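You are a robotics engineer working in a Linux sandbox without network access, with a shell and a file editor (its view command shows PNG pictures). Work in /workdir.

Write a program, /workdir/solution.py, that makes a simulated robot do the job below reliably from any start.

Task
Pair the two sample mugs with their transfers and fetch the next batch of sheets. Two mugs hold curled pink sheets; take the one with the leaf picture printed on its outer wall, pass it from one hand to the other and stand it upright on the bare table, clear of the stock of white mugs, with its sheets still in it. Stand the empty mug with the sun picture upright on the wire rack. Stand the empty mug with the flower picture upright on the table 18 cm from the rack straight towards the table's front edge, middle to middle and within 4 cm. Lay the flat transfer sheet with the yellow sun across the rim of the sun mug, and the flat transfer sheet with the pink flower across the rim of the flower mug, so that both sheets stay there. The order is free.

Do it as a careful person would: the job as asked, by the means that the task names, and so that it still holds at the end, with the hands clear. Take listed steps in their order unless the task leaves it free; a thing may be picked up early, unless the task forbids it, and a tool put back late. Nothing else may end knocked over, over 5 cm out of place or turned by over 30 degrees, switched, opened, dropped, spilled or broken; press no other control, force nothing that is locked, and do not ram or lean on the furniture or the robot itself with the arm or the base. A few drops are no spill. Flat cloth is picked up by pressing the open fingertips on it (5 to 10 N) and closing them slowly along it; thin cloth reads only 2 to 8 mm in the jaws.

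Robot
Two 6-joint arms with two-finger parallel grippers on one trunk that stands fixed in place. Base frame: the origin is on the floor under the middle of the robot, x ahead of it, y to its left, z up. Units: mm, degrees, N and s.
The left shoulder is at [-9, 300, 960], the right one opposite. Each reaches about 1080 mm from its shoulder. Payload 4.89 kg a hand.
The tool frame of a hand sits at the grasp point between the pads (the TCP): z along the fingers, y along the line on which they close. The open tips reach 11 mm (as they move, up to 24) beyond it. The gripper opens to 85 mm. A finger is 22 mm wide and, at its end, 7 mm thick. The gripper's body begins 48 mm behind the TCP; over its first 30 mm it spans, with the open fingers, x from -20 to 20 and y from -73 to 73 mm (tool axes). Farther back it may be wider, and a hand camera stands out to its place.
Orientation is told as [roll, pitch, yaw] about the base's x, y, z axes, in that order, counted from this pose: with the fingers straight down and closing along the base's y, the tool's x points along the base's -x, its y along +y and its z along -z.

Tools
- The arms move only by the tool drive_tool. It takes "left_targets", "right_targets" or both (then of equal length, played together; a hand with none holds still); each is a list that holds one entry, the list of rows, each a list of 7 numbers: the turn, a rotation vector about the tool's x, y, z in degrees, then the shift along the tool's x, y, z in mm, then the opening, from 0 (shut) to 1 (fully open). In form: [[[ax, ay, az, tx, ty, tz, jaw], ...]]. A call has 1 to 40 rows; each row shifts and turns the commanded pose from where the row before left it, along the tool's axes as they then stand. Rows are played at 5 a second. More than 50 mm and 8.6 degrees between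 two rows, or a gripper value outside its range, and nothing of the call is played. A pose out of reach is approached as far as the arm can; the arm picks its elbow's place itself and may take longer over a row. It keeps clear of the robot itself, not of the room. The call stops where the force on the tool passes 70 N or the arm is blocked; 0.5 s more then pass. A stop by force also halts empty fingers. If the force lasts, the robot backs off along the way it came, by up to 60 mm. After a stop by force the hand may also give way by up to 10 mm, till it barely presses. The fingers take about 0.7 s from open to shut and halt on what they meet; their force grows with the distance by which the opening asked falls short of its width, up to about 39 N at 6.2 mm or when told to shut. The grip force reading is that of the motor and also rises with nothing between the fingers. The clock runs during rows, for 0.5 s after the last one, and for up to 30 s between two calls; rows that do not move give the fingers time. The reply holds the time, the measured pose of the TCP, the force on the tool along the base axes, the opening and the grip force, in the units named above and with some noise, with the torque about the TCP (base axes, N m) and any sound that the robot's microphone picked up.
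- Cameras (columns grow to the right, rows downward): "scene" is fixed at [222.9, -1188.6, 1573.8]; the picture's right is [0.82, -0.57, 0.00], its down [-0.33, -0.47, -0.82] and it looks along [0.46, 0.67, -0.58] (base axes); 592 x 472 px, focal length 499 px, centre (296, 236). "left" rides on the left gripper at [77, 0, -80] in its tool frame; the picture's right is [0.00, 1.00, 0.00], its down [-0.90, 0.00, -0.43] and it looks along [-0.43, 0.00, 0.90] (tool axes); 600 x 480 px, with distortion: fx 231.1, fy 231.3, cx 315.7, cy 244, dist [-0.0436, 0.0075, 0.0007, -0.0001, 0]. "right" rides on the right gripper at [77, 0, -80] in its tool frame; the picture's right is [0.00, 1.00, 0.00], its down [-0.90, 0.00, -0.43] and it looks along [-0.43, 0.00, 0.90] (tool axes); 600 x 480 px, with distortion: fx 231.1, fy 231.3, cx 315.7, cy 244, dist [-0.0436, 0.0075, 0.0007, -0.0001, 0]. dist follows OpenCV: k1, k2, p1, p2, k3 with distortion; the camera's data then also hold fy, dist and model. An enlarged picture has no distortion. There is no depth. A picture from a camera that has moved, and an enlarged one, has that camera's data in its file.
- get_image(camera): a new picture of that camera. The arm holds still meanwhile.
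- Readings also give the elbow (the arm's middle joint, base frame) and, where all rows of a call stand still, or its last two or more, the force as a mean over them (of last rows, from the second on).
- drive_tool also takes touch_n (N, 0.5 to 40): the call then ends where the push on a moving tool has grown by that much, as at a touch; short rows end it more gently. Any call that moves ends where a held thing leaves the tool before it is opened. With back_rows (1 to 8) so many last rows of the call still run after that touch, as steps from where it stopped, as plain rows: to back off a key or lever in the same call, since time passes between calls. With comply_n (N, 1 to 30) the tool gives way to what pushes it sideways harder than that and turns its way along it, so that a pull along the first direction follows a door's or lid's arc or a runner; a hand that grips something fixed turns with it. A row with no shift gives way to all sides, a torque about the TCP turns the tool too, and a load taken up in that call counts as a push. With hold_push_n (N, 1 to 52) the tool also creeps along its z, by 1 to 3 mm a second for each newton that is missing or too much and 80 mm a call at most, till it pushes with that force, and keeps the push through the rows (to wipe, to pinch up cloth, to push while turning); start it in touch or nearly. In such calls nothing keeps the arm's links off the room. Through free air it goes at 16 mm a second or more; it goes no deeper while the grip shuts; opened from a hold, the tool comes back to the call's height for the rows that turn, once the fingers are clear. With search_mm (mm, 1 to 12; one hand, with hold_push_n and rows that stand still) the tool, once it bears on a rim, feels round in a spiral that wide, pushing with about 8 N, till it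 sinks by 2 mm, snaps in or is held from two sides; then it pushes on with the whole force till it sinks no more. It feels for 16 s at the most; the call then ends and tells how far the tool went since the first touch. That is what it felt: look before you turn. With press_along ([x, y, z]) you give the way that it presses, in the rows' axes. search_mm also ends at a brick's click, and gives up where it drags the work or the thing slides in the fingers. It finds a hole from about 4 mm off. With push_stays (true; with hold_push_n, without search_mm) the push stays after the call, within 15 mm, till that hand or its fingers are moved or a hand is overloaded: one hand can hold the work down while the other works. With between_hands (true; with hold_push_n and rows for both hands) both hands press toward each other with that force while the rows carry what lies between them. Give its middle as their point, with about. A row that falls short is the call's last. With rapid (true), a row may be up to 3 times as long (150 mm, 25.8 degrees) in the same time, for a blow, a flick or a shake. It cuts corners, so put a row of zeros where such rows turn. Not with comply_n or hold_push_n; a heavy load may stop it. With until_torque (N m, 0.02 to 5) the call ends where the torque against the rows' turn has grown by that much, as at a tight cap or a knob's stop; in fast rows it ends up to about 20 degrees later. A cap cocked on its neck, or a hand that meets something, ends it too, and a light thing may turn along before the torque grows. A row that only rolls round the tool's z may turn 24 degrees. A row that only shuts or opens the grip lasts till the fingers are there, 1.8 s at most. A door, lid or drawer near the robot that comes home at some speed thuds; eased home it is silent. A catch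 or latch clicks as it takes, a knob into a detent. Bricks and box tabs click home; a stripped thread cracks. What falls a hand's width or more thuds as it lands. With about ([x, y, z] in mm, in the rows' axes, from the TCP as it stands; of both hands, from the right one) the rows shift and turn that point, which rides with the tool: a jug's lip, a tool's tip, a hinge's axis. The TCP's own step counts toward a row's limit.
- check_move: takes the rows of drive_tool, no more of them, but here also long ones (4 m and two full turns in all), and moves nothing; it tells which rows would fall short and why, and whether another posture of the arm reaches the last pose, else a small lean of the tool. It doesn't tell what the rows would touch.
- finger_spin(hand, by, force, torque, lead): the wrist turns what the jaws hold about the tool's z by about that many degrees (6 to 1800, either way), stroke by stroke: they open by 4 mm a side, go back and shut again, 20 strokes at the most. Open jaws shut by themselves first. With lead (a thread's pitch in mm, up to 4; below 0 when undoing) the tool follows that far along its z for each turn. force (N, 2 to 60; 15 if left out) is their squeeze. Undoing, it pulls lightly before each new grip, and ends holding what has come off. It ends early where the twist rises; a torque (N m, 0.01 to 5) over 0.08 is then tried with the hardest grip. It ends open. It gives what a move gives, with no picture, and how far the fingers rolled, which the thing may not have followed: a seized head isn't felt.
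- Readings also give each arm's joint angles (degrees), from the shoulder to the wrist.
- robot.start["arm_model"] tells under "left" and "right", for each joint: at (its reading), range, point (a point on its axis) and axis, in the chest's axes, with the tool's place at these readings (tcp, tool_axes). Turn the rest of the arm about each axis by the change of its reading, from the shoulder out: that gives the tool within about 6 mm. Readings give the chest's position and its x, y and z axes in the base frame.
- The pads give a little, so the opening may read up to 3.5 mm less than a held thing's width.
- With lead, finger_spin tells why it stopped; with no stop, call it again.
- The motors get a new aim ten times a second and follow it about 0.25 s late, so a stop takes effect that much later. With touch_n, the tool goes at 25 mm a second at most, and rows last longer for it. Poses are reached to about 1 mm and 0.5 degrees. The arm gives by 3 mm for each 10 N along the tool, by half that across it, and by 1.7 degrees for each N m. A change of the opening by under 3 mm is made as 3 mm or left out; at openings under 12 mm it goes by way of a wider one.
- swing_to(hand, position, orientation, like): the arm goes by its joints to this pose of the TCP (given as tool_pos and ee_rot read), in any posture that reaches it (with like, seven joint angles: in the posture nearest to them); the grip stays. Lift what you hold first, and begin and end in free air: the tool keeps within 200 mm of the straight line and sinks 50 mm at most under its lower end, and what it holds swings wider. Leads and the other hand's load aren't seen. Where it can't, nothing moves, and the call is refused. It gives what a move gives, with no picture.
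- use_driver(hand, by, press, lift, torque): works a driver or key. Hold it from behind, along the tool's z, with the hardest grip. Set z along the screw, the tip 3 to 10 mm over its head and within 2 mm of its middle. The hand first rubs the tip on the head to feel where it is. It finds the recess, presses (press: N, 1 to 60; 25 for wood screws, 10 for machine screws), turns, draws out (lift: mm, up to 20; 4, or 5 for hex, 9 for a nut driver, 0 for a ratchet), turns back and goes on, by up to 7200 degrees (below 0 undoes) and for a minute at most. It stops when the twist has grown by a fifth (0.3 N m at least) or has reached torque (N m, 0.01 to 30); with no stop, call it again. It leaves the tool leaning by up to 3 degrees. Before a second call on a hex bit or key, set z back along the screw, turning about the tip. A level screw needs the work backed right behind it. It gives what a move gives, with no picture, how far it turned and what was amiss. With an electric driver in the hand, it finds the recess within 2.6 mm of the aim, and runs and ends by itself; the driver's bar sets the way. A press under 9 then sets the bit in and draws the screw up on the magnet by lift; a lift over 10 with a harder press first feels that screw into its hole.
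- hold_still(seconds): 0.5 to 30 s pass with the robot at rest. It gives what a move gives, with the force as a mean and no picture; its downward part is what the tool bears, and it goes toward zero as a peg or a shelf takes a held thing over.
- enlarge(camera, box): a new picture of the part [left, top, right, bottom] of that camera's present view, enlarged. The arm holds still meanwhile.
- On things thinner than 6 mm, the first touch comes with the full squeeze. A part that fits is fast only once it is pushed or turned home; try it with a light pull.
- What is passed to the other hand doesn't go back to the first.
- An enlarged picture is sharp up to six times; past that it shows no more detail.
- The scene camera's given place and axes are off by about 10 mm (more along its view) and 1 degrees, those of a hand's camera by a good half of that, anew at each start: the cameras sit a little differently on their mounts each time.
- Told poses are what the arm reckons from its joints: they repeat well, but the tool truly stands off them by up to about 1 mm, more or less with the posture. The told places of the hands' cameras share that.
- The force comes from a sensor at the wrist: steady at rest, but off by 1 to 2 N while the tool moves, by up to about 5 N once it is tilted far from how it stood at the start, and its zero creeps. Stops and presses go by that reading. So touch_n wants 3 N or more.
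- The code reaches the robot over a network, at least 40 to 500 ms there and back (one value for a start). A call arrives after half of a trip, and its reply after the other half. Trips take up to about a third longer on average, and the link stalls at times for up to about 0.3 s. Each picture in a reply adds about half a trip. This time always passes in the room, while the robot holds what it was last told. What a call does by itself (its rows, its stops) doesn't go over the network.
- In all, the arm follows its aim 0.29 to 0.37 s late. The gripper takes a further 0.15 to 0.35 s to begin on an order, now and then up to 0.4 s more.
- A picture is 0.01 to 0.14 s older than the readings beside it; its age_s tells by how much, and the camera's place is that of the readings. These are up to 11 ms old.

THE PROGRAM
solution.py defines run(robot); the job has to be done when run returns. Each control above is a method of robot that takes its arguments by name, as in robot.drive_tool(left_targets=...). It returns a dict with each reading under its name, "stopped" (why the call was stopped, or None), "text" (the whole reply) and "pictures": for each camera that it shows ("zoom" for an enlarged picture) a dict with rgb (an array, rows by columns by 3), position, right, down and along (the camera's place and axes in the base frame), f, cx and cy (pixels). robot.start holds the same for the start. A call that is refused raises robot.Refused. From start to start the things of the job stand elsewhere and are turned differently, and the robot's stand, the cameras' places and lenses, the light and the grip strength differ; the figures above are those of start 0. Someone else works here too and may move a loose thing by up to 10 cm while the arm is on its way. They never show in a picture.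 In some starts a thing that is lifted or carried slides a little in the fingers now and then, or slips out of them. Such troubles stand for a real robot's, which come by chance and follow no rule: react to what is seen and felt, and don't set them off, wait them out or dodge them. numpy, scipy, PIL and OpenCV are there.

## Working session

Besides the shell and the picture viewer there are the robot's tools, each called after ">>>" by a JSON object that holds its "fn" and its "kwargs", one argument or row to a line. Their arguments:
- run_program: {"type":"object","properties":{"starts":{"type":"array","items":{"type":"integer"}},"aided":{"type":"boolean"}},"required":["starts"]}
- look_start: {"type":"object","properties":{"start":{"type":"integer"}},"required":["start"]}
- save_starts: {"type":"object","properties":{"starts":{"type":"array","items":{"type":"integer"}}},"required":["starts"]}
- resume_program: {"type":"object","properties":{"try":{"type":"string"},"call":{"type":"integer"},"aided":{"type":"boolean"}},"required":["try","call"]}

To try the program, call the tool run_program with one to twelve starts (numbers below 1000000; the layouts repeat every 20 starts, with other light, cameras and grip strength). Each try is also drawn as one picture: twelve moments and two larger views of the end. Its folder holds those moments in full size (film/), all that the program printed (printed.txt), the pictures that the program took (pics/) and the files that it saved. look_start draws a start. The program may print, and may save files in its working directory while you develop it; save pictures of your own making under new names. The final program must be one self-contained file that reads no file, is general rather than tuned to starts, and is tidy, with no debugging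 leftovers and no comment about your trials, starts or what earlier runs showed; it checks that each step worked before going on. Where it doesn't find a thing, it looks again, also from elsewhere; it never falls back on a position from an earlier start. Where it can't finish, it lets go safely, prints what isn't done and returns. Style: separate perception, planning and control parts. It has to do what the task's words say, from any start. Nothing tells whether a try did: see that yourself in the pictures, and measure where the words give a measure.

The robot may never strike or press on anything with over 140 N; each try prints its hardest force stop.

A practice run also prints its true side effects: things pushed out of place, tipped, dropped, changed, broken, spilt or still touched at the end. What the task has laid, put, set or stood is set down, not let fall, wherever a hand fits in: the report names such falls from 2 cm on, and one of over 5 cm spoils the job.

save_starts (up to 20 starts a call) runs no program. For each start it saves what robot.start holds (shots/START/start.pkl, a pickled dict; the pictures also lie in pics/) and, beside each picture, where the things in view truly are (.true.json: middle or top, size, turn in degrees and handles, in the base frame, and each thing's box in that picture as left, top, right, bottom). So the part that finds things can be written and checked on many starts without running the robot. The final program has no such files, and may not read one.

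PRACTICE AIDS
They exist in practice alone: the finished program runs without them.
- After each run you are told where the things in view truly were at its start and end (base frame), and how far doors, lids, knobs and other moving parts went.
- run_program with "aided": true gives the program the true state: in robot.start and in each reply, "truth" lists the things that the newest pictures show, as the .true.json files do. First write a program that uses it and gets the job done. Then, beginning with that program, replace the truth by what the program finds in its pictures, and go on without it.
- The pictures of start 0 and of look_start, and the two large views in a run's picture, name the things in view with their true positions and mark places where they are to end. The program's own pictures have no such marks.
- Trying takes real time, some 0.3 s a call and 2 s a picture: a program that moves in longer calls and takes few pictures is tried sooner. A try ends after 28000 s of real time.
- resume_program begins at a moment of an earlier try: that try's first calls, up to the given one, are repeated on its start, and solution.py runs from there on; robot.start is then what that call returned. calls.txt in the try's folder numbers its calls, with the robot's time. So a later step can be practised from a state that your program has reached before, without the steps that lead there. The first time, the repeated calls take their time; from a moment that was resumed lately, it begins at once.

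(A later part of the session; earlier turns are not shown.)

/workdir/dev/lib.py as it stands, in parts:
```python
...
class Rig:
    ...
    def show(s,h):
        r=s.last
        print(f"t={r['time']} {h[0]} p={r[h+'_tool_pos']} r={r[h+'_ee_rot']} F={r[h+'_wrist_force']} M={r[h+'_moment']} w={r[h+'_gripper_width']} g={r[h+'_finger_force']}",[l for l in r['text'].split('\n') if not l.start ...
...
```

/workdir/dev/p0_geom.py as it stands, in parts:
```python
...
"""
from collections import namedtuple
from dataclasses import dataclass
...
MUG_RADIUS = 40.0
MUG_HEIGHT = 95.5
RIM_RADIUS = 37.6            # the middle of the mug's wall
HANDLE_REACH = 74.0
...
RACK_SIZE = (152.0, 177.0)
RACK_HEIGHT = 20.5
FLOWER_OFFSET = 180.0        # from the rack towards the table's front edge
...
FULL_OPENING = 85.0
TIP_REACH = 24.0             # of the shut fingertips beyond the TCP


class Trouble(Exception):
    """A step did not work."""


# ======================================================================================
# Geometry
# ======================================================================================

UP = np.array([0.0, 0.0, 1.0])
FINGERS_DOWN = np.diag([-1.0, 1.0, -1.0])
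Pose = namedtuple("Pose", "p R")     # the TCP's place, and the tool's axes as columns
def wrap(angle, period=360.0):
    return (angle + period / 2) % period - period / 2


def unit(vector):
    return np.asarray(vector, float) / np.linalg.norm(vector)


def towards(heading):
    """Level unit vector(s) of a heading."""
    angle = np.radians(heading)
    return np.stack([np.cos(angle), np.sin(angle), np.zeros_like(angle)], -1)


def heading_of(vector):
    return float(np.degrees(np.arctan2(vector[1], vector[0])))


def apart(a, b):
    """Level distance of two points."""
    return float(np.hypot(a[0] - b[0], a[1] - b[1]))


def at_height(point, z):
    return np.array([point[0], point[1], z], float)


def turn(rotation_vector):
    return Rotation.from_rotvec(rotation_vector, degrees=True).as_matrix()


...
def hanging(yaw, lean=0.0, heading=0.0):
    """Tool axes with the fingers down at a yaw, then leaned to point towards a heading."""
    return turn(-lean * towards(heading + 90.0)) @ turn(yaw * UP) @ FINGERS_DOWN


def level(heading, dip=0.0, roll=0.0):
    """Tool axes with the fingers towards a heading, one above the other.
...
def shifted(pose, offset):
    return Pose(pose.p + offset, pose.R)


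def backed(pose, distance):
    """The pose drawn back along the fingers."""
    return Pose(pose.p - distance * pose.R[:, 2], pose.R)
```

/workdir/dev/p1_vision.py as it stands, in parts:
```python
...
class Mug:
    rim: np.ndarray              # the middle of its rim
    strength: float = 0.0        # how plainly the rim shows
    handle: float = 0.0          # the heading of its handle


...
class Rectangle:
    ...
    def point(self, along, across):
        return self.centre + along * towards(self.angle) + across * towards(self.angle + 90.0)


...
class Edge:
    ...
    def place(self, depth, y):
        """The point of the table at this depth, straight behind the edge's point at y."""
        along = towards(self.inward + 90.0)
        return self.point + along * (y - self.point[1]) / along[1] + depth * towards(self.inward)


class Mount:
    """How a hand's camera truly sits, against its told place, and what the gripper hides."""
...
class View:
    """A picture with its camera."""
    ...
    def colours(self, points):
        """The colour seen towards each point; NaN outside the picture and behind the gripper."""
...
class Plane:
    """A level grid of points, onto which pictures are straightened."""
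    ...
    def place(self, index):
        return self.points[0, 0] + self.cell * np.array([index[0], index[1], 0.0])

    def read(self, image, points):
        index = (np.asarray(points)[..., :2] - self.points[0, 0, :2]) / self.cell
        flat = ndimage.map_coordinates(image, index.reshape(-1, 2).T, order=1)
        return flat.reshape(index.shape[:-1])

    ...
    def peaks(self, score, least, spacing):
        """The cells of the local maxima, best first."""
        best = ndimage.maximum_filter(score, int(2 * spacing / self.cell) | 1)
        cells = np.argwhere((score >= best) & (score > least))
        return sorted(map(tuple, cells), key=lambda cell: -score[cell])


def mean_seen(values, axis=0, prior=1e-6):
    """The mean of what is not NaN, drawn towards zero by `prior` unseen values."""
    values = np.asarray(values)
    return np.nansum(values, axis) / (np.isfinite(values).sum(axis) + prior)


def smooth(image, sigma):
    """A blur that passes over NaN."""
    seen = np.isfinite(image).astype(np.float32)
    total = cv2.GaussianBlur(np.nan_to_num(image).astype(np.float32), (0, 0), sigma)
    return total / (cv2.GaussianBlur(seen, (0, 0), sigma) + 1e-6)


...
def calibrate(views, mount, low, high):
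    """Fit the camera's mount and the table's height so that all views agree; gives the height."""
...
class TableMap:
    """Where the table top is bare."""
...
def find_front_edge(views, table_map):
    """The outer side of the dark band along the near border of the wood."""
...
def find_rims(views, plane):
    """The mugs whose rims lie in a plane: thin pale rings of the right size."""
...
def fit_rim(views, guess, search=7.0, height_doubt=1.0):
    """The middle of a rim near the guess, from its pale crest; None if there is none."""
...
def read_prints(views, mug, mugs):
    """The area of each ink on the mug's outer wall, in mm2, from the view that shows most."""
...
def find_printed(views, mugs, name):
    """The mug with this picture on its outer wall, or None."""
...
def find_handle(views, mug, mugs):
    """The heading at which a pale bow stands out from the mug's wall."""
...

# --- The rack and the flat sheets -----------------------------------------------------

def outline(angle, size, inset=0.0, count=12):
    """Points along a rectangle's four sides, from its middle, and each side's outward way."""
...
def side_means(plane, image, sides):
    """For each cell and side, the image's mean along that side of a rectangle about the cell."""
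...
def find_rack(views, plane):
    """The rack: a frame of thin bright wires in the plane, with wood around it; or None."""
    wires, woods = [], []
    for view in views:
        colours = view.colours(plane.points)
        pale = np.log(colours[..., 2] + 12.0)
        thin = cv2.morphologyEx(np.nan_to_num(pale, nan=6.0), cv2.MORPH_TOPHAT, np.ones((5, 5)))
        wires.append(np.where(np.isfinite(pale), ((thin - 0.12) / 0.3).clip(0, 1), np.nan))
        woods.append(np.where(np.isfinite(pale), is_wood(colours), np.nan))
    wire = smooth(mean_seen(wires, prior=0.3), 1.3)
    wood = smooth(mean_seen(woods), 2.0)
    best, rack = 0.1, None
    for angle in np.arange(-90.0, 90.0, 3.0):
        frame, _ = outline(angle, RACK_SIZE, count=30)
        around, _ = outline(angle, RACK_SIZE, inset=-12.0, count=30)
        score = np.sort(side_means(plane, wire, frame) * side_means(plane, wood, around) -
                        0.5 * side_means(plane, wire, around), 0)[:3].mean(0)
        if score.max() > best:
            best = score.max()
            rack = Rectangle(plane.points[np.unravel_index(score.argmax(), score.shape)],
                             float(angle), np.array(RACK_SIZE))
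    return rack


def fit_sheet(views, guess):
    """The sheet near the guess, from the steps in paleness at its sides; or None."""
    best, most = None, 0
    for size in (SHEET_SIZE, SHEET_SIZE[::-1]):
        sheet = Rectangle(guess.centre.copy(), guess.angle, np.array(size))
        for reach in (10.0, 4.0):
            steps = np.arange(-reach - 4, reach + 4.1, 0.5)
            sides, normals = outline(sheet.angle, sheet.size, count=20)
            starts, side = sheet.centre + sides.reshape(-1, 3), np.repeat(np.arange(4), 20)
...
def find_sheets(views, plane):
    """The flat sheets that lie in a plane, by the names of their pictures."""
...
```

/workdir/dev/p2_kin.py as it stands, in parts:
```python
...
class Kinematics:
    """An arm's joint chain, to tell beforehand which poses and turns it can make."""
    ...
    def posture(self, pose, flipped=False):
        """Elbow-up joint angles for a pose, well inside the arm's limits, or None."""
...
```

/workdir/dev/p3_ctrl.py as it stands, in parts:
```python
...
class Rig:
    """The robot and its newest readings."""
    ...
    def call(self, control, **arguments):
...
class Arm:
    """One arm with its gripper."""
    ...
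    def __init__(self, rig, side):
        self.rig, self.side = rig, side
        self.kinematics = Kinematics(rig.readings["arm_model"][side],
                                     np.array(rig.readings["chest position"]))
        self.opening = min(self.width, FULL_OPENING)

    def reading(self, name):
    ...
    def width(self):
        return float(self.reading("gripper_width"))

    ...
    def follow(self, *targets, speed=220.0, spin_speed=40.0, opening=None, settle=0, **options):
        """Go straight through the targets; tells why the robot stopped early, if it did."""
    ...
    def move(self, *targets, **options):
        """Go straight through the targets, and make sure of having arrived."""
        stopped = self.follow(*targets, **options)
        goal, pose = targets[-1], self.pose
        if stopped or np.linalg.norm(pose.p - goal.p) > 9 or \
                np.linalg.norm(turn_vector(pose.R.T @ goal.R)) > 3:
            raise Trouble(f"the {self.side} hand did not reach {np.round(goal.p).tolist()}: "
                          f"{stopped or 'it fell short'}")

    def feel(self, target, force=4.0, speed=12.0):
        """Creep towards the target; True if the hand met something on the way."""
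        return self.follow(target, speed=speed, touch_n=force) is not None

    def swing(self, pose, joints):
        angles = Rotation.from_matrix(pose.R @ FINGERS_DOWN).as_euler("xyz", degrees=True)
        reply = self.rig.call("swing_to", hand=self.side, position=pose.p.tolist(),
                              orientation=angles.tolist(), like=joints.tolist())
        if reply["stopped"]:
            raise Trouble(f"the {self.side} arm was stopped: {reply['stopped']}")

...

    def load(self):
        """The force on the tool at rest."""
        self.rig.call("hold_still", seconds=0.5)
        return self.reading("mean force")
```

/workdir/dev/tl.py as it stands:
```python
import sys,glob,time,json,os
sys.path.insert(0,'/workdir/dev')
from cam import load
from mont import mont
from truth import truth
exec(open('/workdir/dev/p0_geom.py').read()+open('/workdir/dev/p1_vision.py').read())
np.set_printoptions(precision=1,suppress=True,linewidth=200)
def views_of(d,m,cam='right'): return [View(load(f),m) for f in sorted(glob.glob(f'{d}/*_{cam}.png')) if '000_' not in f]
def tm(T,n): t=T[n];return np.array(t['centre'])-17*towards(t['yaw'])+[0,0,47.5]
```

```bash
cd /workdir
python3 - <<'E'
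s=open('dev/p1_vision.py').read()
old=s[s.index("    best, rack = 0.1, None\n"):s.index("def fit_sheet")]
new='''    density = smooth(wire * wood, 40.0 / plane.cell)
    best, rack = 0.1, None
    for cell in plane.peaks(density, 0.3 * density.max(), 100.0)[:3]:
        near = tuple(slice(max(0, i - int(190 / plane.cell)), i + int(190 / plane.cell)) for i in cell)
        for angle in np.arange(-90.0, 90.0, 3.0):
            frame, _ = outline(angle, RACK_SIZE, count=30)
            around, _ = outline(angle, RACK_SIZE, inset=-12.0, count=30)
            sides = side_means(plane, wire[near], frame) * side_means(plane, wood[near], around) - \\
                0.5 * side_means(plane, wire[near], around)
            score = np.sort(sides, 0)[:3].mean(0)
            if score.max() > best:
                best = score.max()
                rack = Rectangle(plane.points[near][np.unravel_index(score.argmax(), score.shape)],
                                 float(angle), np.array(RACK_SIZE))
    return rack


'''
s=s.replace(old,new)
s=s.replace('''# --- The rack and the flat sheets''','''def holds_sheets(view, mug):
    """Whether pink paper shows in the mug's mouth."""
    spokes = towards(np.arange(0.0, 360.0, 5.0))
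    white = mean_seen(view.colours(mug.rim + RIM_RADIUS * spokes))
    mouth = view.colours(mug.rim + np.arange(4.0, 33.0, 2.0)[:, None, None] * spokes) / white
    return (mouth[..., 0] > 1.1 * mouth[..., 1]).mean() > 0.04


# --- The rack and the flat sheets''')
s=s.replace('''    handle: float = 0.0          # the heading of its handle
''','''    handle: float | None = None  # the heading of its handle
''')
s+='''# --- The whole table ------------------------------------------------------------------

class Scene:
    """What is known of the table and the things of the job."""

    LOW, HIGH = np.array([200.0, -640.0]), np.array([1120.0, 460.0])    # the area surveyed

    def __init__(self, views, z, before=None):
        self.z = z
        self.map = TableMap(views, self.LOW, self.HIGH, z)
        self.edge = find_front_edge(views, self.map)
        self.rack = find_rack(views, self.plane(RACK_HEIGHT))
        self.sheets = find_sheets(views, self.plane(0.0))       # those on the table
        self.laid = {}                                          # those on a mug
        self.mugs = {}
        standing = find_rims(views, self.plane(MUG_HEIGHT))
        if self.rack:
            on_rack = Plane.around(self.rack.centre + MUG_HEIGHT * UP, 130.0, 2.0)
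            standing += find_rims(views, on_rack)
        standing += find_rims(views, self.plane(2 * MUG_HEIGHT))
        standing = [mug for mug in standing if not any(
            apart(mug.rim, other.rim) < 50 and abs(mug.rim[2] - other.rim[2]) < 50 and
            other.strength > mug.strength for other in standing)]
        for name in ("sun", "flower", "leaf"):
            mug = find_printed(views, standing, name)
            if mug:
                mug.handle = find_handle(views, mug, standing)
                self.mugs[name] = mug
        self.stock = [mug for mug in standing if not any(mug is m for m in self.mugs.values())]
        if before:
            self.add_covered_mugs(views, before.mugs)

    def plane(self, height):
        return Plane(self.LOW, self.HIGH, self.z + height, 2.0)

    def add_covered_mugs(self, views, known):
        """A mug whose rim is hidden by its sheet is where it was, if the sheet lies there."""
        for name in ("sun", "flower"):
            if name in known and name not in self.sheets:
                sheet = find_sheets(views, Plane.around(known[name].rim, 200.0, 2.0)).get(name)
                if sheet:
                    self.laid[name] = sheet
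                    self.mugs[name] = known[name] if apart(sheet.centre, known[name].rim) < 35 \\
                        else Mug(sheet.centre, handle=known[name].handle)

    def missing(self):
        """What the job needs and is not seen."""
        found = {"the table's front edge": self.edge, "the rack": self.rack}
        for name in ("sun", "flower"):
            found[f"the {name} mug"] = self.mugs.get(name)
            found[f"the {name} sheet"] = self.sheets.get(name) or self.laid.get(name)
        return [name for name, thing in found.items() if thing is None]


'''
open('dev/p1_vision.py','w').write(s)
E
cat > dev/p2_plan.py <<'E'
# --- Where things go, and by which way ------------------------------------------------

def goal_of(scene, name):
    """Where the middle of a sample mug's foot is to stand."""
    if not (scene.rack and scene.edge):
        raise Trouble("the rack or the table's edge is not seen")
    if name == "sun":
        return scene.rack.centre
    return at_height(scene.rack.centre - FLOWER_OFFSET * towards(scene.edge.inward), scene.z)


def discs_of_mug(mug):
    if mug.handle is None:
        return [(*mug.rim[:2], MUG_RADIUS + 12.0)]
    handle = mug.rim + (HANDLE_REACH - 14.0) * towards(mug.handle)
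    return [(*mug.rim[:2], MUG_RADIUS), (*handle[:2], 14.0)]


def obstacles(scene, without=(), rack=True, sheets=False):
    """Discs (x, y, radius) that cover the things on the table."""
    discs = [(1e4, 1e4, 0.0)]
    for mug in [*scene.stock, *scene.mugs.values()]:
        if not any(mug is thing for thing in without):
            discs += discs_of_mug(mug)
    if rack and scene.rack:
        discs += [(*scene.rack.point(a * 36.0, b * 48.0)[:2], 52.0) for a in (-1, 1) for b in (-1, 1)]
    for sheet in [*scene.laid.values(), *(scene.sheets.values() if sheets else ())]:
        if not any(sheet is thing for thing in without):
            discs.append((*sheet.centre[:2], 58.0))
    return np.array(discs)


def clearance(points, discs):
    """The distance of each point from the nearest disc."""
    gaps = np.linalg.norm(np.asarray(points)[..., None, :2] - discs[:, :2], axis=-1) - discs[:, 2]
    return gaps.min(-1)


def plan_detour(scene, start, end, radius, discs):
    """The point to go by, so that a thing of this radius passes the discs on a short way."""
    grid = np.arange(-260.0, 261.0, 20.0)
    vias = (start + end) / 2 + np.array([(x, y, 0.0) for x in grid for y in grid])
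    vias = vias[[scene.edge.depth(via) >= min(scene.edge.depth(end), 70.0) for via in vias]]
    share = np.linspace(0.0, 1.0, 25)[:, None, None]
    cost = 0.05 * np.linalg.norm(vias - (start + end) / 2, axis=1)
    for terminal in (start, end):
        crowding = np.maximum(0.0, radius + 15.0 - clearance(terminal + share * (vias - terminal), discs))
        cost += np.linalg.norm(vias - terminal, axis=1) * (1.0 + (crowding ** 2).mean(0) / 30.0)
    return vias[cost.argmin()]


def plan_look(kinematics, eye, yaw):
    """A pose with the camera straight above a spot, or as near to that as the arm gets."""
    outward = towards(heading_of(eye - kinematics.base))
    for give in (0.0, 40.0, -40.0, 80.0, -80.0, 160.0, 260.0):
        for change in (0, -30, 30, -60, 60, -90, 90, -120, 120, -150, 150):
            R = hanging(yaw + change)
            pose = Pose(eye - give * outward - R @ CAMERA_PLACE, R)
            if kinematics.posture(pose) is not None:
                return pose
    raise Trouble("the arm cannot look there")


# --- Carrying a mug by its rim --------------------------------------------------------

def plan_rim_carry(kinematics, scene, mug, goal):
    """The poses at which to take a mug by its rim and to stand it on the goal.

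    Its handle ends up away from where the left hand will bring the sheet.
    """
    discs = obstacles(scene, without=[mug], rack=False)
    options = []
    for side in np.arange(0.0, 360.0, 15.0):
        if abs(wrap(side - mug.handle)) < 60:
            continue
        for flip in (-90.0, 90.0):
            for lean in (0.0, 18.0, -18.0):
                R = hanging(side + flip, lean, side + 90.0)
                take = Pose(mug.rim + RIM_RADIUS * towards(side) - RIM_GRIP_DEPTH * UP, R)
                hand = take.p + np.array([(0, 55, -60), (0, -55, -60), CAMERA_PLACE]) @ R.T
                crowding = np.maximum(0.0, 75.0 - clearance(hand, discs)).sum()
                camera_drop = max(0.0, 80.0 - (R @ CAMERA_PLACE)[2])
                for handle in (np.clip(wrap(mug.handle + 60.0), -65, 65) - 60.0, -120.0, -60.0, 0.0):
                    spin = wrap(handle - mug.handle)
                    put = Pose(goal + RIM_RADIUS * towards(side + spin) +
                               (MUG_HEIGHT - RIM_GRIP_DEPTH) * UP, turn(spin * UP) @ R)
                    options.append((crowding + 3 * abs(lean) + camera_drop + 0.2 * abs(spin) +
                                    0.08 * abs(wrap(side + flip)), take, put, spin))
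    for _, take, put, spin in sorted(options, key=lambda option: option[0]):
        postures = [kinematics.posture(shifted(pose, rise * UP))
                    for pose in (take, put) for rise in (0.0, 110.0)]
        if all(joints is not None and abs(joints[6]) < 150 for joints in postures) and \
                abs(postures[2][6] - postures[0][6] + spin) < 90:
            return take, put
    raise Trouble("the mug or its goal is out of reach")


# --- The leaf mug ---------------------------------------------------------------------

def reaching(heading, lean):
    """Tool axes that lean towards a heading with the camera ahead, looking down."""
    return hanging(heading + 180.0, lean, heading)


def plan_body_grip(kinematics, mug, neighbours, lift):
    """The pose that takes a mug across its top, with the handle under the hand."""
    discs = np.array([(1e4, 1e4, 0.0)] + [(*other.rim[:2], MUG_RADIUS) for other in neighbours
                                          if other.rim[2] > mug.rim[2] - 40])
    corners = np.array([(x, y) for x in (-19.0, 10.0) for y in (-52.0, 52.0)])
    options = []
    for offset in np.arange(-42.0, 43.0, 3.0):
        heading = mug.handle + 180.0 + offset
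        fingers = mug.rim + corners @ np.array([towards(heading), towards(heading + 90.0)])
        options.append((0.03 * abs(offset) - min(clearance(fingers, discs).min(), 15.0), heading))
    for _, heading in sorted(options):
        for lean in (28.0, 34.0):
            pose = Pose(mug.rim - BODY_GRIP_DEPTH * UP, reaching(heading, lean))
            if all(kinematics.posture(shifted(pose, rise * UP)) is not None for rise in (0.0, lift)):
                return pose
    raise Trouble("the leaf mug is out of reach")


def side_grip(rim, heading):
    """The pose that takes a mug's body from the side, camera up, below the other hand."""
    z = level(heading, 15.0)[:, 2]
    y = towards(heading - 90.0)
    return Pose(rim - SIDE_GRIP_DEPTH * UP, np.column_stack([np.cross(y, z), y, z]))


def plan_handover(right, left, scene, grip):
    """The right hand's pose and the left hand's heading, low over the bare table."""
    discs = obstacles(scene, without=[scene.mugs.get("leaf")], sheets=True)
    spots = [scene.edge.place(depth, y) for depth in np.arange(160.0, 330.0, 20.0)
             for y in np.arange(-40.0, 220.0, 20.0)]
    middle = (right.base + left.base) / 2 + (500.0, 40.0, 0.0)
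    for spot in sorted(spots, key=lambda spot: apart(spot, middle) +
                       5 * max(0.0, 110.0 - clearance(spot, discs))):
        rim = spot + (HANDOVER_HEIGHT + MUG_HEIGHT) * UP
        for heading in (-58.0, -50.0, -42.0):
            spin = heading + 180.0 - heading_of(grip.R[:, 2])
            give = Pose(rim - BODY_GRIP_DEPTH * UP, turn(spin * UP) @ grip.R)
            take = side_grip(rim, heading)
            if right.posture(give) is not None and all(
                    left.posture(shifted(take, -back * towards(heading)), True) is not None
                    for back in (0.0, 90.0)):
                return give, heading
    raise Trouble("there is no place to pass the mug")


def plan_leaf_place(left, scene):
    """A bare spot for the leaf mug, out of the way of the rest of the job, and a heading."""
    rack = goal_of(scene, "sun")
    discs = obstacles(scene, without=[scene.mugs.get("leaf")], sheets=True)
    spots = [scene.edge.place(depth, y) for depth in np.arange(360.0, 560.0, 20.0)
             for y in np.arange(120.0, 420.0, 20.0)]

    def cost(spot):
        room = min(clearance(spot, discs), scene.map.clearance(spot))
        return apart(spot, rack + (40.0, 310.0, 0.0)) + 3 * max(0.0, 110.0 - room)

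    for spot in sorted(spots, key=cost):
        heading = heading_of(spot - left.base) - 12.0
        if left.posture(side_grip(spot + MUG_HEIGHT * UP, heading), True) is not None:
            return spot, heading
    raise Trouble("there is no free place for the leaf mug")


# --- The flat sheets ------------------------------------------------------------------

def squared_to(sheet, heading):
    """The same sheet, described from the side that runs nearest to a heading."""
    quarters = int(round((heading - sheet.angle) / 90.0))
    return Rectangle(sheet.centre, sheet.angle + 90.0 * quarters, np.roll(sheet.size, quarters))


def overhangs(sheet, edge):
    """Whether a sheet lies over the edge so that the left hand can take it."""
    sheet = squared_to(sheet, edge.inward)
    corner = sheet.point(-sheet.size[0] / 2, sheet.size[1] / 2)
    return abs(sheet.angle - edge.inward) < 7 and -edge.depth(corner) > OVERHANG - 5


def plan_slide(kinematics, scene, sheet):
    """The poses of the fingertips that slide a sheet part way over the front edge."""
    edge = scene.edge
    discs = obstacles(scene, without=[sheet], sheets=True)
    upright = obstacles(scene, rack=False)
    sheet = squared_to(sheet, edge.inward)
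    depth = sheet.size[0] / 2 - OVERHANG

    def pressing(centre, angle, inset):
        return Pose(centre + inset * towards(angle) + TIP_REACH * UP, hanging(angle))

    inset = 20.0 if clearance(sheet.point(20.0, 0.0), upright) > 60 else 8.0
    ends = [edge.place(depth, y) for y in np.arange(-260.0, -90.0, 10.0)]
    for end in sorted(ends, key=lambda end: abs(end[1] + 200.0) +
                      5 * max(0.0, 110.0 - clearance(end, discs))):
        via = plan_detour(scene, sheet.centre, end, 58.0, discs)
        poses = [pressing(sheet.centre, sheet.angle, inset), pressing(via, edge.inward, inset),
                 pressing(end, edge.inward, inset)]
        if all(kinematics.posture(pose) is not None for pose in poses):
            return poses
    raise Trouble("the sheet is out of reach")


def plan_sheet_grip(sheet, edge):
    """The pose that takes the overhanging left corner by its faces, between table and stand."""
    sheet = squared_to(sheet, edge.inward)
    pinch = sheet.point(8.5 - sheet.size[0] / 2, sheet.size[1] / 2 - 7.0) - 2.0 * UP
    return backed(Pose(pinch, level(edge.inward - 83.0, 15.0, 15.0)), TIP_REACH - 8.0)


def laying_heading(left, mug, discs):
    """A heading from which the left hand reaches the rim, clear of the other things."""
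    straight = heading_of(mug.rim - left.base) - 15.0

    def cost(heading):
        along, aside = towards(heading), towards(heading + 90.0)
        hand = [mug.rim - back * along - 32.0 * aside for back in range(100, 380, 40)]
        hand.append(mug.rim - 135.0 * along + 25.0 * aside)
        return abs(heading - straight) + 2 * max(0.0, 70.0 - clearance(hand, discs).min())

    for heading in sorted(np.arange(-84.0, -20.0, 3.0), key=cost):
        poses = [Pose(mug.rim - back * towards(heading) - 32.0 * towards(heading + 90.0) + rise * UP,
                      level(heading)) for back, rise in ((55, 0), (55, 90), (125, 0), (125, 110))]
        if all(left.posture(pose, True) is not None for pose in poses):
            return heading
    raise Trouble("the mug is out of the left hand's reach")


def laying_pose(rim, heading, ahead, aside):
    """The pose that centres a sheet on a rim, as far as the lower finger clears the mug.

    The sheet's middle lies `ahead` of the TCP and `aside` to its left.
    """
    from_tip = np.array([ahead - TIP_REACH, max(aside - FINGER_WIDTH / 2, 0.0)])
    shortfall = max(0.0, MUG_RADIUS + 3.0 - np.linalg.norm(from_tip))
    ahead, aside = np.array([ahead, aside]) + shortfall * unit(from_tip)
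    return Pose(rim - ahead * towards(heading) - aside * towards(heading + 90.0) + 2.0 * UP,
                level(heading))


def sheet_in_hand(pose, sheet):
    """How far the sheet's middle lies ahead of the TCP, and to its left."""
    heading = heading_of(pose.R[:, 2])
    return (sheet.centre - pose.p) @ towards(heading), (sheet.centre - pose.p) @ towards(heading + 90.0)


E
python3 - <<'E'
s=open('/workdir/dev/p0_geom.py').read()
s=s.replace('''TIP_REACH = 24.0             # of the shut fingertips beyond the TCP
''','''TIP_REACH = 24.0             # of the shut fingertips beyond the TCP
FINGER_WIDTH = 22.0
CAMERA_PLACE = np.array([77.0, 0.0, -80.0])      # in the tool's axes

# How things are taken and carried.
RIM_GRIP_DEPTH = 8.0         # of the TCP under the rim, one finger inside the mug
BODY_GRIP_DEPTH = 12.0       # of the TCP under the rim, across the mug from above
SIDE_GRIP_DEPTH = 59.5       # of the TCP under the rim, across the mug from the side
CARRY_HEIGHT = 40.0          # of a mug's foot over the table
HANDOVER_HEIGHT = 32.0
OVERHANG = 36.0              # of a sheet over the table's edge
''')
open('/workdir/dev/p0_geom.py','w').write(s)
s=open('/workdir/dev/p3_ctrl.py').read()
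s=s.replace('''        self.opening = min(self.width, FULL_OPENING)
''','''        self.mount = Mount()
        self.opening = min(self.width, FULL_OPENING)
        self.trail = []          # the poses passed since the fingers shut on something
''')
s=s.replace('''        stopped = self.follow(*targets, **options)
        goal, pose''','''        stopped = self.follow(*targets, **options)
        if self.trail and not stopped:
            self.trail += targets
        goal, pose''')
s=s[:s.index("    def load(self):")]+'''    def over(self, target, height, **options):
        """Rise to a height, cross over, and come down on the target."""
        pose = self.pose
        way = [Pose(at_height(pose.p, height), pose.R)] if pose.p[2] < height - 5 else []
        if target.p[2] < height - 5:
            way.append(Pose(at_height(target.p, height), target.R))
        self.move(*way, target, **options)

    def ease_onto(self, target, approach):
        """Bring the open fingers round a thing that barely fits, trying aside after a touch."""
        for aside in (0.0, 2.0, -2.0, 4.0, -4.0):
            goal = shifted(target, aside * target.R[:, 1])
            if aside:
                self.move(shifted(goal, -approach), speed=40.0)
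            if not self.feel(goal, speed=20.0) or np.linalg.norm(self.pose.p - goal.p) < 3.0:
                return
        self.move(shifted(target, -approach), speed=40.0)
        raise Trouble("the fingers do not get round the mug")

    def take(self, widths, *openings):
        """Shut the fingers by way of these openings on a thing whose width is in a range."""
        self.grip(*openings, 0.0)
        self.widths, self.trail = widths, [self.pose]
        if not self.holding:
            self.release(openings[0] + 15.0)
            raise Trouble(f"the {self.side} hand got no hold")

    @property
    def holding(self):
        return bool(self.trail) and self.widths[0] < self.width < self.widths[1]

    def check_hold(self):
        if not self.holding:
            raise Trouble(f"the {self.side} hand has lost what it held")

    def carry(self, *targets, **options):
        """Move with a thing, making sure after each stretch that it is still held."""
        for target in targets:
            self.move(target, **options)
            self.check_hold()

    def set_down(self, drop):
        """Lower the held mug by up to this much, till it stands."""
        touched = self.feel(shifted(self.pose, -drop * UP))
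        self.check_hold()
        if not touched:
            raise Trouble("the mug did not touch down")

    def release(self, opening):
        """Open slowly to this width."""
        opening = min(opening, FULL_OPENING)
        first = min(max(self.width + 6.0, 13.0), opening)
        self.grip(*np.linspace(first, opening, 2 + int((opening - first) / 14.0)))
        self.trail = []

    def picture(self):
        reply = self.rig.call("get_image", camera=self.side)
        return View(reply["pictures"][self.side], self.mount)


'''
s=s.replace("        self.trail = []          # the poses","        self.widths = (0.0, 0.0)     # between which the held thing's width lies\n        self.trail = []              # the poses")
open('/workdir/dev/p3_ctrl.py','w').write(s)
E
cat > dev/p4_job.py <<'E'
# ======================================================================================
# The job
# ======================================================================================

def viewpoint(x, y, z, R):
    return Pose(np.array([x, y, z], float), R)


# The right camera sees the table from these poses; they differ enough to calibrate it.
TABLE_VIEWS = [viewpoint(560, -300, 1080, hanging(0)),
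               viewpoint(560, -330, 1030, hanging(80)),
               viewpoint(770, -200, 1040, hanging(0, 10, 0)),
               viewpoint(680, 50, 1050, hanging(-30)),
               viewpoint(560, -200, 1010, hanging(-90, 15, 90)),
               viewpoint(480, -260, 1000, hanging(-140, 20, 40))]
MORE_TABLE_VIEWS = [viewpoint(720, -330, 1040, reaching(10, 20)),
                    viewpoint(700, -80, 1040, reaching(50, 20)),
                    viewpoint(520, 80, 1020, hanging(-80)),
                    viewpoint(480, -120, 1080, hanging(0))]
STOCK_VIEWS = [viewpoint(700, -760, 1100, reaching(-10, 25)),
               viewpoint(730, -900, 1070, reaching(-20, 30)),
               viewpoint(720, -1000, 1060, reaching(-28, 35))]
MORE_STOCK_VIEWS = [viewpoint(640, -1080, 1060, reaching(-35, 35)),
                    viewpoint(830, -930, 1060, reaching(-22, 38)),
                    viewpoint(560, -880, 1080, reaching(-25, 25)),
                    viewpoint(800, -600, 1080, reaching(0, 28))]
LEFT_REST = viewpoint(560, 410, 1060, level(-8, 15))

MUG_WIDTHS = (72.0, 83.5)        # what the fingers read across a mug, its wall and a sheet
WALL_WIDTHS = (2.5, 12.0)
SHEET_WIDTHS = (0.5, 6.0)


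class Job:
    """The steps of the job, each checked, and tried again from a fresh look if it fails."""

    TRIES = 4

    def __init__(self, robot):
        rig = Rig(robot)
        self.left, self.right = Arm(rig, "left"), Arm(rig, "right")
        self.z = None                # the table's height
        self.scene = None
        self.leaf_passed = False
        self.leaf_stands = False
        self.sheets_spilt = False

    # --- Looking ----------------------------------------------------------------------

    @property
    def safe_height(self):
        """The fingers pass over two tiers of mugs at this height."""
        return self.z + 2 * MUG_HEIGHT + 50.0

    def view_from(self, pose):
        self.right.over(pose, min(pose.p[2], self.right.pose.p[2] + 300.0), opening=FULL_OPENING,
                        settle=1)
        return self.right.picture()

    def look_down(self, point, height=320.0, yaw=0.0):
        """A picture from straight above a point, from this height over the table."""
        return self.view_from(plan_look(self.right.kinematics, at_height(point, self.z + height), yaw))

    def survey(self):
        """Find everything on the table, with more views if something is not seen."""
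        views = []
        for poses in (TABLE_VIEWS, MORE_TABLE_VIEWS):
            views += [self.view_from(pose) for pose in poses]
            if self.z is None:
                self.z = calibrate(views, self.right.mount, Scene.LOW, Scene.HIGH)
            scene = Scene(views, self.z, self.scene)
            if not scene.missing():
                break
        else:
            print("Not seen:", ", ".join(scene.missing()))
        self.scene = scene

    def find_leaf_mug(self):
        """The leaf mug and its neighbours: on the table if it was seen there, else in the stock."""
        scene = self.scene
        if "leaf" in scene.mugs and scene.mugs["leaf"].rim[2] < self.z + 1.5 * MUG_HEIGHT:
            return scene.mugs["leaf"], scene.stock
        views = []
        for poses in (STOCK_VIEWS, MORE_STOCK_VIEWS):
            views += [self.view_from(pose) for pose in poses]
            mugs = [mug for tier in (1, 2) for mug in find_rims(
                views, Plane((380.0, -1250.0), (1120.0, -420.0), self.z + tier * MUG_HEIGHT, 2.0))]
            leaf = find_printed(views, mugs, "leaf")
            if leaf:
                leaf.handle = find_handle(views, leaf, mugs)
                return leaf, [mug for mug in mugs if mug is not leaf]
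        raise Trouble("the leaf mug is not seen")

    @staticmethod
    def confirm_rim(view, mug, tolerance=12.0):
        """Bring a mug's place up to date from a new picture; it must be about where it was."""
        rim = fit_rim([view], mug.rim)
        if rim is None or apart(rim, mug.rim) > tolerance:
            raise Trouble("a mug is not where it was")
        mug.rim = at_height(rim, mug.rim[2])

    def inspect_mug(self, name, yaw=0.0):
        """Look down on a sample mug for its exact place and its handle."""
        mug = self.scene.mugs.get(name)
        if mug is None:
            raise Trouble(f"the {name} mug is not seen")
        view = self.look_down(mug.rim, yaw=yaw)
        self.confirm_rim(view, mug)
        mug.handle = find_handle([view], mug, self.scene.stock)
        return mug

    def inspect_sheet(self, name, place):
        """Look down on a sheet that lies on the table near a place."""
        near_edge = self.scene.edge.depth(place) < 40
        view = self.look_down(place + (30.0 if near_edge else 0.0) * towards(self.scene.edge.inward),
                              230.0 if near_edge else 320.0)
        sheet = find_sheets([view], Plane.around(place, 200.0, 2.0)).get(name)
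        if sheet is None:
            raise Trouble(f"the {name} sheet is not where it was")
        self.scene.sheets[name] = sheet
        return sheet

    # --- The leaf mug -----------------------------------------------------------------

    def fetch_leaf_mug(self):
        give, heading = self.lift_leaf_mug()
        self.hand_over(give, heading)
        self.stand_leaf_mug()

    def lift_leaf_mug(self):
        """Take the leaf mug with the right hand and bring it to the place of the handover."""
        arm, scene = self.right, self.scene
        mug, neighbours = self.find_leaf_mug()
        high = self.safe_height + MUG_HEIGHT - 32.0
        lift = high - (mug.rim[2] - BODY_GRIP_DEPTH)
        grip = plan_body_grip(arm.kinematics, mug, neighbours, lift)
        view = self.view_from(backed(grip, 85.0))
        self.confirm_rim(view, mug)
        give, heading = plan_handover(arm.kinematics, self.left.kinematics, scene, grip)

        arm.move(Pose(mug.rim + 28.0 * UP, grip.R), speed=70.0, settle=1)
        self.confirm_rim(arm.picture(), mug, 4.0)
        arm.ease_onto(Pose(mug.rim - BODY_GRIP_DEPTH * UP, grip.R), -34.0 * UP)
        arm.take(MUG_WIDTHS, 70.0)
        if arm.feel(shifted(arm.pose, 20.0 * UP), force=14.0, speed=20.0):
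            arm.check_hold()
            raise Trouble("the leaf mug is caught")
        arm.check_hold()

        if apart(grip.p, give.p) > 150:
            arm.carry(Pose(at_height(grip.p, high), grip.R), speed=80.0)
            spin = wrap(heading_of(give.R[:, 2]) - heading_of(grip.R[:, 2]) - 90.0) + 90.0
            via = Pose(at_height((grip.p + give.p) / 2, high), turn(spin / 2 * UP) @ grip.R)
            above = shifted(give, (MUG_HEIGHT + 15.0) * UP)
            arm.carry(via, above, speed=170.0, spin_speed=32.0)
        arm.carry(shifted(give, 20.0 * UP), speed=90.0, settle=1)
        return give, heading

    def held_rim(self):
        """Where the rim of the mug in the right hand is, which may have slid in the fingers."""
        view = self.right.picture()
        for slid in (0.0, 8.0, 16.0):
            guess = self.right.pose.p + (BODY_GRIP_DEPTH - slid) * UP
            rim = fit_rim([view], guess, height_doubt=20.0)
            if rim is not None:
                return rim
        raise Trouble("the mug is not seen in the hand")

    def hand_over(self, give, heading):
        left, right = self.left, self.right
        foot = self.held_rim()[2] - MUG_HEIGHT
        right.carry(shifted(right.pose, (self.z + HANDOVER_HEIGHT - foot) * UP), speed=50.0)
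        ahead = towards(heading)
        take = side_grip(give.p + BODY_GRIP_DEPTH * UP, heading)
        left.move(shifted(take, 130.0 * UP - 100.0 * ahead), shifted(take, -90.0 * ahead),
                  opening=FULL_OPENING)
        right.check_hold()
        take = side_grip(self.held_rim(), heading)
        left.move(shifted(take, -50.0 * ahead), speed=60.0)
        left.ease_onto(take, 50.0 * ahead)
        right.check_hold()
        left.take(MUG_WIDTHS, 70.0)
        right.release(FULL_OPENING)
        self.leaf_passed = True
        right.move(backed(right.pose, 60.0), speed=50.0)
        right.move(viewpoint(520, -220, 1060, reaching(90, 20)))
        left.check_hold()

    def stand_leaf_mug(self):
        arm, scene = self.left, self.scene
        spot, heading = plan_leaf_place(arm.kinematics, scene)
        start = arm.pose
        end = Pose(at_height(spot, start.p[2]), side_grip(spot, heading).R)
        via = plan_detour(scene, start.p, end.p, HANDLE_REACH,
                          obstacles(scene, without=[scene.mugs.get("leaf")]))
        arm.carry(Pose(via, side_grip(via, heading_of(via - arm.kinematics.base) - 15.0).R), end,
                  speed=120.0, spin_speed=25.0)
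        arm.set_down(HANDOVER_HEIGHT + 14.0)
        arm.release(FULL_OPENING)
        arm.move(shifted(arm.pose, -60.0 * towards(heading)), speed=40.0)
        arm.move(shifted(arm.pose, 120.0 * UP), settle=1)
        view = arm.picture()
        mugs = find_rims([view], Plane.around(spot + MUG_HEIGHT * UP, 110.0, 2.0))
        arm.move(LEFT_REST)
        if not mugs:
            raise Trouble("the leaf mug does not stand where it was put")
        scene.mugs["leaf"] = mugs[0]
        self.sheets_spilt = not holds_sheets(view, mugs[0])
        self.leaf_stands = True

    def leaf_done(self):
        mug = self.scene.mugs.get("leaf")
        seen_on_table = mug is not None and abs(mug.rim[2] - self.z - MUG_HEIGHT) < 8
        return self.leaf_stands or (self.leaf_passed and seen_on_table and
                                    mug.rim[1] > goal_of(self.scene, "sun")[1] + 220)

    # --- The sample mugs --------------------------------------------------------------

    def mug_done(self, name):
        mug = self.scene.mugs.get(name)
        return mug is not None and apart(mug.rim, goal_of(self.scene, name)) < 22

    def check_rack(self, views):
        """Make sure that the rack is still where it was seen."""
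        rack = find_rack(views, Plane.around(self.scene.rack.centre, 260.0, 2.0))
        if rack is None or apart(rack.centre, self.scene.rack.centre) > 10:
            raise Trouble("the rack is not where it was")

    def move_mug(self, name):
        arm, scene = self.right, self.scene
        goal = goal_of(scene, name)
        if name in scene.laid:
            raise Trouble(f"the {name} mug is out of place under its sheet")
        for sheet_name, sheet in list(scene.sheets.items()):
            if apart(sheet.centre, goal) < 170:
                self.slide_to_edge(sheet_name)
        self.check_rack([self.look_down(scene.rack.centre - (30.0, 0.0, 0.0))])
        mug = self.inspect_mug(name)
        take, put = plan_rim_carry(arm.kinematics, scene, mug, goal)

        arm.move(Pose(at_height(take.p, arm.pose.p[2] - 30.0), take.R), shifted(take, 42.0 * UP),
                 settle=1)
        before = mug.rim
        self.confirm_rim(arm.picture(), mug, 5.0)
        take = shifted(take, mug.rim - before)
        arm.grip(38.0)
        if arm.feel(take, speed=25.0):
            raise Trouble(f"the fingers met something at the {name} mug")
        arm.take(WALL_WIDTHS, 25.0, 15.0)

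        height = max(self.z + CARRY_HEIGHT + MUG_HEIGHT, mug.rim[2] + 20.0) - RIM_GRIP_DEPTH
        via = plan_detour(scene, mug.rim, at_height(goal, mug.rim[2]), HANDLE_REACH,
                          obstacles(scene, without=[mug], rack=name != "sun"))
        arm.carry(Pose(at_height(take.p, height), take.R), speed=50.0)
        arm.carry(Pose(at_height(via + take.p - mug.rim, height), take.R),
                  Pose(at_height(put.p, height), put.R), speed=130.0)
        arm.set_down(height - put.p[2] + 8.0)
        arm.release(38.0)
        arm.move(shifted(arm.pose, 50.0 * UP), speed=80.0)
        mug.rim = goal + MUG_HEIGHT * UP
        self.inspect_mug(name)

    # --- The flat sheets --------------------------------------------------------------

    def slide_to_edge(self, name):
        """Slide a sheet with the fingertips till it overhangs the front edge; gives the sheet."""
        arm, scene = self.right, self.scene
        if name not in scene.sheets or not scene.edge:
            raise Trouble(f"the {name} sheet is not seen")
        sheet = self.inspect_sheet(name, scene.sheets[name].centre)
        for _ in range(3):
            if overhangs(sheet, scene.edge):
                return sheet
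            press, *way = plan_slide(arm.kinematics, scene, sheet)
            arm.move(Pose(at_height(press.p, self.z + 150.0), press.R), shifted(press, 12.0 * UP),
                     opening=42.0)
            if not arm.feel(shifted(press, -8.0 * UP), force=3.0, speed=10.0):
                raise Trouble("the fingertips did not meet the sheet")
            height = arm.pose.p[2]
            arm.move(*(Pose(at_height(pose.p, height), pose.R) for pose in way), speed=55.0,
                     spin_speed=15.0, hold_push_n=4.0)
            arm.move(shifted(arm.pose, 20.0 * UP), speed=40.0)
            sheet = self.inspect_sheet(name, at_height(way[-1].p, self.z))
        raise Trouble(f"the {name} sheet does not follow the fingertips")

    def sheet_done(self, name):
        sheet, mug = self.scene.laid.get(name), self.scene.mugs.get(name)
        return bool(sheet and mug) and apart(sheet.centre, mug.rim) < 22

    def sheet_on_rim(self, name, mug):
        """The sheet that the right camera sees at the height of a mug's rim."""
        sheet = find_sheets([self.right.picture()], Plane.around(mug.rim, 130.0, 2.0)).get(name)
        if sheet is None:
            raise Trouble(f"the {name} sheet is not seen on its mug")
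        return sheet

    def lay_sheet(self, name):
        arm, scene = self.left, self.scene
        sheet = self.slide_to_edge(name)
        mug = self.inspect_mug(name, yaw=-60.0)
        self.right.move(shifted(self.right.pose, 70.0 * UP))
        heading = laying_heading(arm.kinematics, mug, obstacles(scene, without=[mug], rack=False))

        grip = plan_sheet_grip(sheet, scene.edge)
        ready = backed(grip, 40.0)
        entry = Pose(grip.p + (80.0, 120.0, 220.0), level(-65.0, 15.0, 15.0))
        arm.move(entry, shifted(ready, 80.0 * UP), opening=30.0)
        arm.move(ready, speed=90.0)
        if arm.feel(grip, force=6.0, speed=25.0):
            raise Trouble("the left hand met something at the table's edge")
        arm.take(SHEET_WIDTHS, 21.0, 13.0)
        del scene.sheets[name]
        arm.carry(shifted(grip, 170.0 * UP), speed=100.0)

        # The far corner droops: bring it beyond the rim, lower, and draw the sheet back level.
        lay = laying_pose(mug.rim, heading, *sheet_in_hand(grip, sheet))
        beyond = 15.0 * towards(heading_of(mug.rim - lay.p))
        rolled = level(heading, roll=12.0)
        arm.carry(Pose(lay.p + beyond + 70.0 * UP, rolled), speed=130.0)
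        arm.carry(Pose(lay.p + beyond + 22.0 * UP, rolled), speed=45.0)
        arm.move(Pose(lay.p + 12.0 * UP, level(heading, roll=6.0)), shifted(lay, 3.0 * UP),
                 speed=22.0, spin_speed=10.0)
        arm.check_hold()
        lay = laying_pose(mug.rim, heading, *sheet_in_hand(arm.pose, self.sheet_on_rim(name, mug)))
        arm.move(shifted(lay, 3.0 * UP), lay, speed=15.0)
        arm.release(21.0)
        arm.move(backed(lay, 50.0), speed=50.0)
        arm.move(shifted(backed(lay, 70.0), 110.0 * UP), LEFT_REST)
        scene.laid[name] = self.sheet_on_rim(name, mug)

    # --- Going through the steps ------------------------------------------------------

    def clear_hands(self):
        """Put back what a hand still holds, the way that it came, and withdraw both hands."""
        left, right = self.left, self.right
        if left.holding and right.holding:
            right.release(FULL_OPENING)
        if right.holding:
            self.rest_left()
        for arm in (right, left):
            if arm.holding:
                origin, *way = arm.trail
                if arm.widths == SHEET_WIDTHS:
                    arm.move(*way[::-1], origin, speed=90.0)
                else:
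                    arm.move(*way[::-1], shifted(origin, 15.0 * UP), speed=120.0)
                    arm.feel(shifted(origin, -(HANDOVER_HEIGHT + 14.0) * UP))
                arm.release(FULL_OPENING if arm.widths == MUG_WIDTHS else 30.0)
            arm.trail = []
            if arm is right and right.pose.p[2] < self.safe_height + 20:
                right.move(backed(right.pose, 30.0), speed=50.0)
                right.move(Pose(at_height(right.pose.p, self.safe_height + 60.0), right.pose.R))
        self.rest_left()

    def rest_left(self):
        arm = self.left
        if np.linalg.norm(arm.pose.p - LEFT_REST.p) > 20:
            away = shifted(arm.pose, -60.0 * towards(heading_of(arm.pose.R[:, 2])))
            arm.move(away, speed=50.0)
            arm.move(Pose(at_height(away.p, max(away.p[2], self.z + 210.0)), away.R), LEFT_REST)

    def steps(self):
        """Each step with its name and its test, in the order in which they are done."""
        return [("the leaf mug passed on and stood on the table", self.leaf_done, self.fetch_leaf_mug),
                ("the sun mug on the rack", lambda: self.mug_done("sun"), lambda: self.move_mug("sun")),
                ("the flower mug before the rack", lambda: self.mug_done("flower"),
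                 lambda: self.move_mug("flower")),
                ("the flower sheet on its mug", lambda: self.sheet_done("flower"),
                 lambda: self.lay_sheet("flower")),
                ("the sun sheet on its mug", lambda: self.sheet_done("sun"),
                 lambda: self.lay_sheet("sun"))]

    def undone(self):
        if not (self.scene and self.scene.rack and self.scene.edge):
            return self.steps()
        return [step for step in self.steps() if not step[1]()]

    def work(self):
        """Do the steps that are not done, till a fresh survey shows none left to try."""
        self.left.swing(LEFT_REST, self.left.kinematics.posture(LEFT_REST, flipped=True))
        self.survey()
        tries, fresh = Counter(), True
        while True:
            todo = [step for step in self.undone() if tries[step[0]] < self.TRIES]
            if not todo and fresh:
                return
            if not todo:
                self.survey()
                fresh = True
                continue
            name, _, action = todo[0]
            tries[name] += 1
            try:
                action()
                fresh = False
            except Trouble as trouble:
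                print(f"Trouble with {name}: {trouble}.")
                self.clear_hands()
                self.survey()
                fresh = True


def run(robot):
    job = Job(robot)
    try:
        job.work()
    except Trouble as trouble:
        print(f"Stopping: {trouble}.")
        try:
            if job.z is not None:
                job.clear_hands()
        except Trouble as further:
            print(f"The hands could not be cleared: {further}.")
    left_over = [name for name, _, _ in job.undone()]
    if job.sheets_spilt:
        left_over.append("the leaf mug's sheets kept in it")
    print("Not done: " + "; ".join(left_over) + "." if left_over else "The job is done.")
E
sed -i 's/^from collections import namedtuple/from collections import Counter, namedtuple/' dev/p0_geom.py
cat > dev/dbg2.py <<'E'

def _log(*a):
    with open('log.txt','a') as f: print('#',*a,file=f)
def _wrap(name,show):
    fn=globals()[name]
    def w(*a,**k):
        r=fn(*a,**k);_log(name,show(r,a));return r
    globals()[name]=w
_wrap('calibrate',lambda r,a:(round(r,1),a[1].error.round(2).tolist()))
_wrap('fit_rim',lambda r,a:(r,'guess',np.array(a[1])))
_wrap('find_handle',lambda r,a:r)
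_wrap('find_rack',lambda r,a:r)
_wrap('find_front_edge',lambda r,a:r)
_wrap('find_sheets',lambda r,a:r)
_wrap('find_printed',lambda r,a:(a[2],r,r and {k:int(v) for k,v in read_prints(a[0],r,a[1]).items()}))
_wrap('holds_sheets',lambda r,a:r)
_wrap('laying_heading',lambda r,a:r)
for _n in('survey','fetch_leaf_mug','hand_over','stand_leaf_mug','move_mug','slide_to_edge','lay_sheet','clear_hands'):
    def _mk(n,fn):
        def w(self,*a):
            _log('>>>>',n,*[x for x in a if isinstance(x,str)]);return fn(self,*a)
        return w
    setattr(Job,_n,_mk(_n,getattr(Job,_n)))
E
cat > dev/build.sh <<'E'
cd /workdir/dev
cat p0_geom.py p1_vision.py p2_kin.py p2_plan.py p3_ctrl.py p4_job.py > ../solution.py
if [ "$1" = dbg ]; then cat dbg.py dbg2.py >> ../solution.py; fi
E
bash dev/build.sh dbg; cat > dev/t_2.py <<'E'
from tl import *
import pickle
exec(open('/workdir/solution.py').read().split('np.set_printoptions')[0])
st=pickle.load(open('/workdir/shots/19/start.pkl','rb'))
KL,KR=[Kinematics(st['arm_model'][s],np.array(st['chest position'])) for s in('left','right')]
print(KL.posture(LEFT_REST,True))
for L in (TABLE_VIEWS,MORE_TABLE_VIEWS,STOCK_VIEWS,MORE_STOCK_VIEWS): print([None if (q:=KR.posture(p)) is None else (int(q[3]),int(q[6])) for p in L])
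m=Mount();V=views_of('/workdir/data/008',m);z=calibrate(V[:6],m,Scene.LOW,Scene.HIGH);t=time.time()
S=Scene(V[:6],z);print(time.time()-t,S.missing(),S.mugs.keys(),len(S.stock))
for n in('sun','flower'):
    t=time.time();a,b=plan_rim_carry(KR,S,S.mugs[n],goal_of(S,n));print(a.p,heading_of(a.R[:,1]),b.p,heading_of(b.R[:,1]),time.time()-t)
    print([p.p for p in plan_slide(KR,S,S.sheets[n])])
g=plan_body_grip(KR,Mug(np.array([866.,-838,951]),handle=126),[Mug(np.array(p)) for p in([788.,-822,951],[848,-742,951],[930,-756,951])],125);print(heading_of(g.R[:,2]))
gv,h=plan_handover(KR,KL,S,g);print(gv.p,h,plan_leaf_place(KL,S))
E
python3 dev/t_2.py
```

```text
[-34.6 -12.3   0.  126.2   3.9 -49.1  76.6]
[(97, -1), (104, -85), (71, 7), (48, 57), (105, 92), (129, 137)]
[(96, 165), (84, 144), (76, 116), (97, 20)]
[(82, 149), (70, 154), (64, 158)]
[(64, 157), (55, 160), (93, 148), (81, 154)]
7.725520133972168 [] dict_keys(['sun', 'flower']) 16
[ 653.4 -319.4  847.8] 135.0 [ 803.9 -121.9  868.3] 65.00000000000001 0.01797008514404297
[array([ 540.6, -348. ,  784.3]), array([ 414.1, -325.1,  784.3]), array([ 407.4, -100. ,  784.3])]
[ 878.  -322.4  847.8] 90.0 [ 608.  -118.4  847.8] 90.0 0.021030187606811523
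[array([ 530.5, -212.9,  784.3]), array([ 469.1, -205. ,  784.3]), array([ 407.4, -200. ,  784.3])]
-24.000000000000004
[556.4  40.  875.8] -58.0 (array([836.4, 160. , 760.3]), -30.509233078106767)
```

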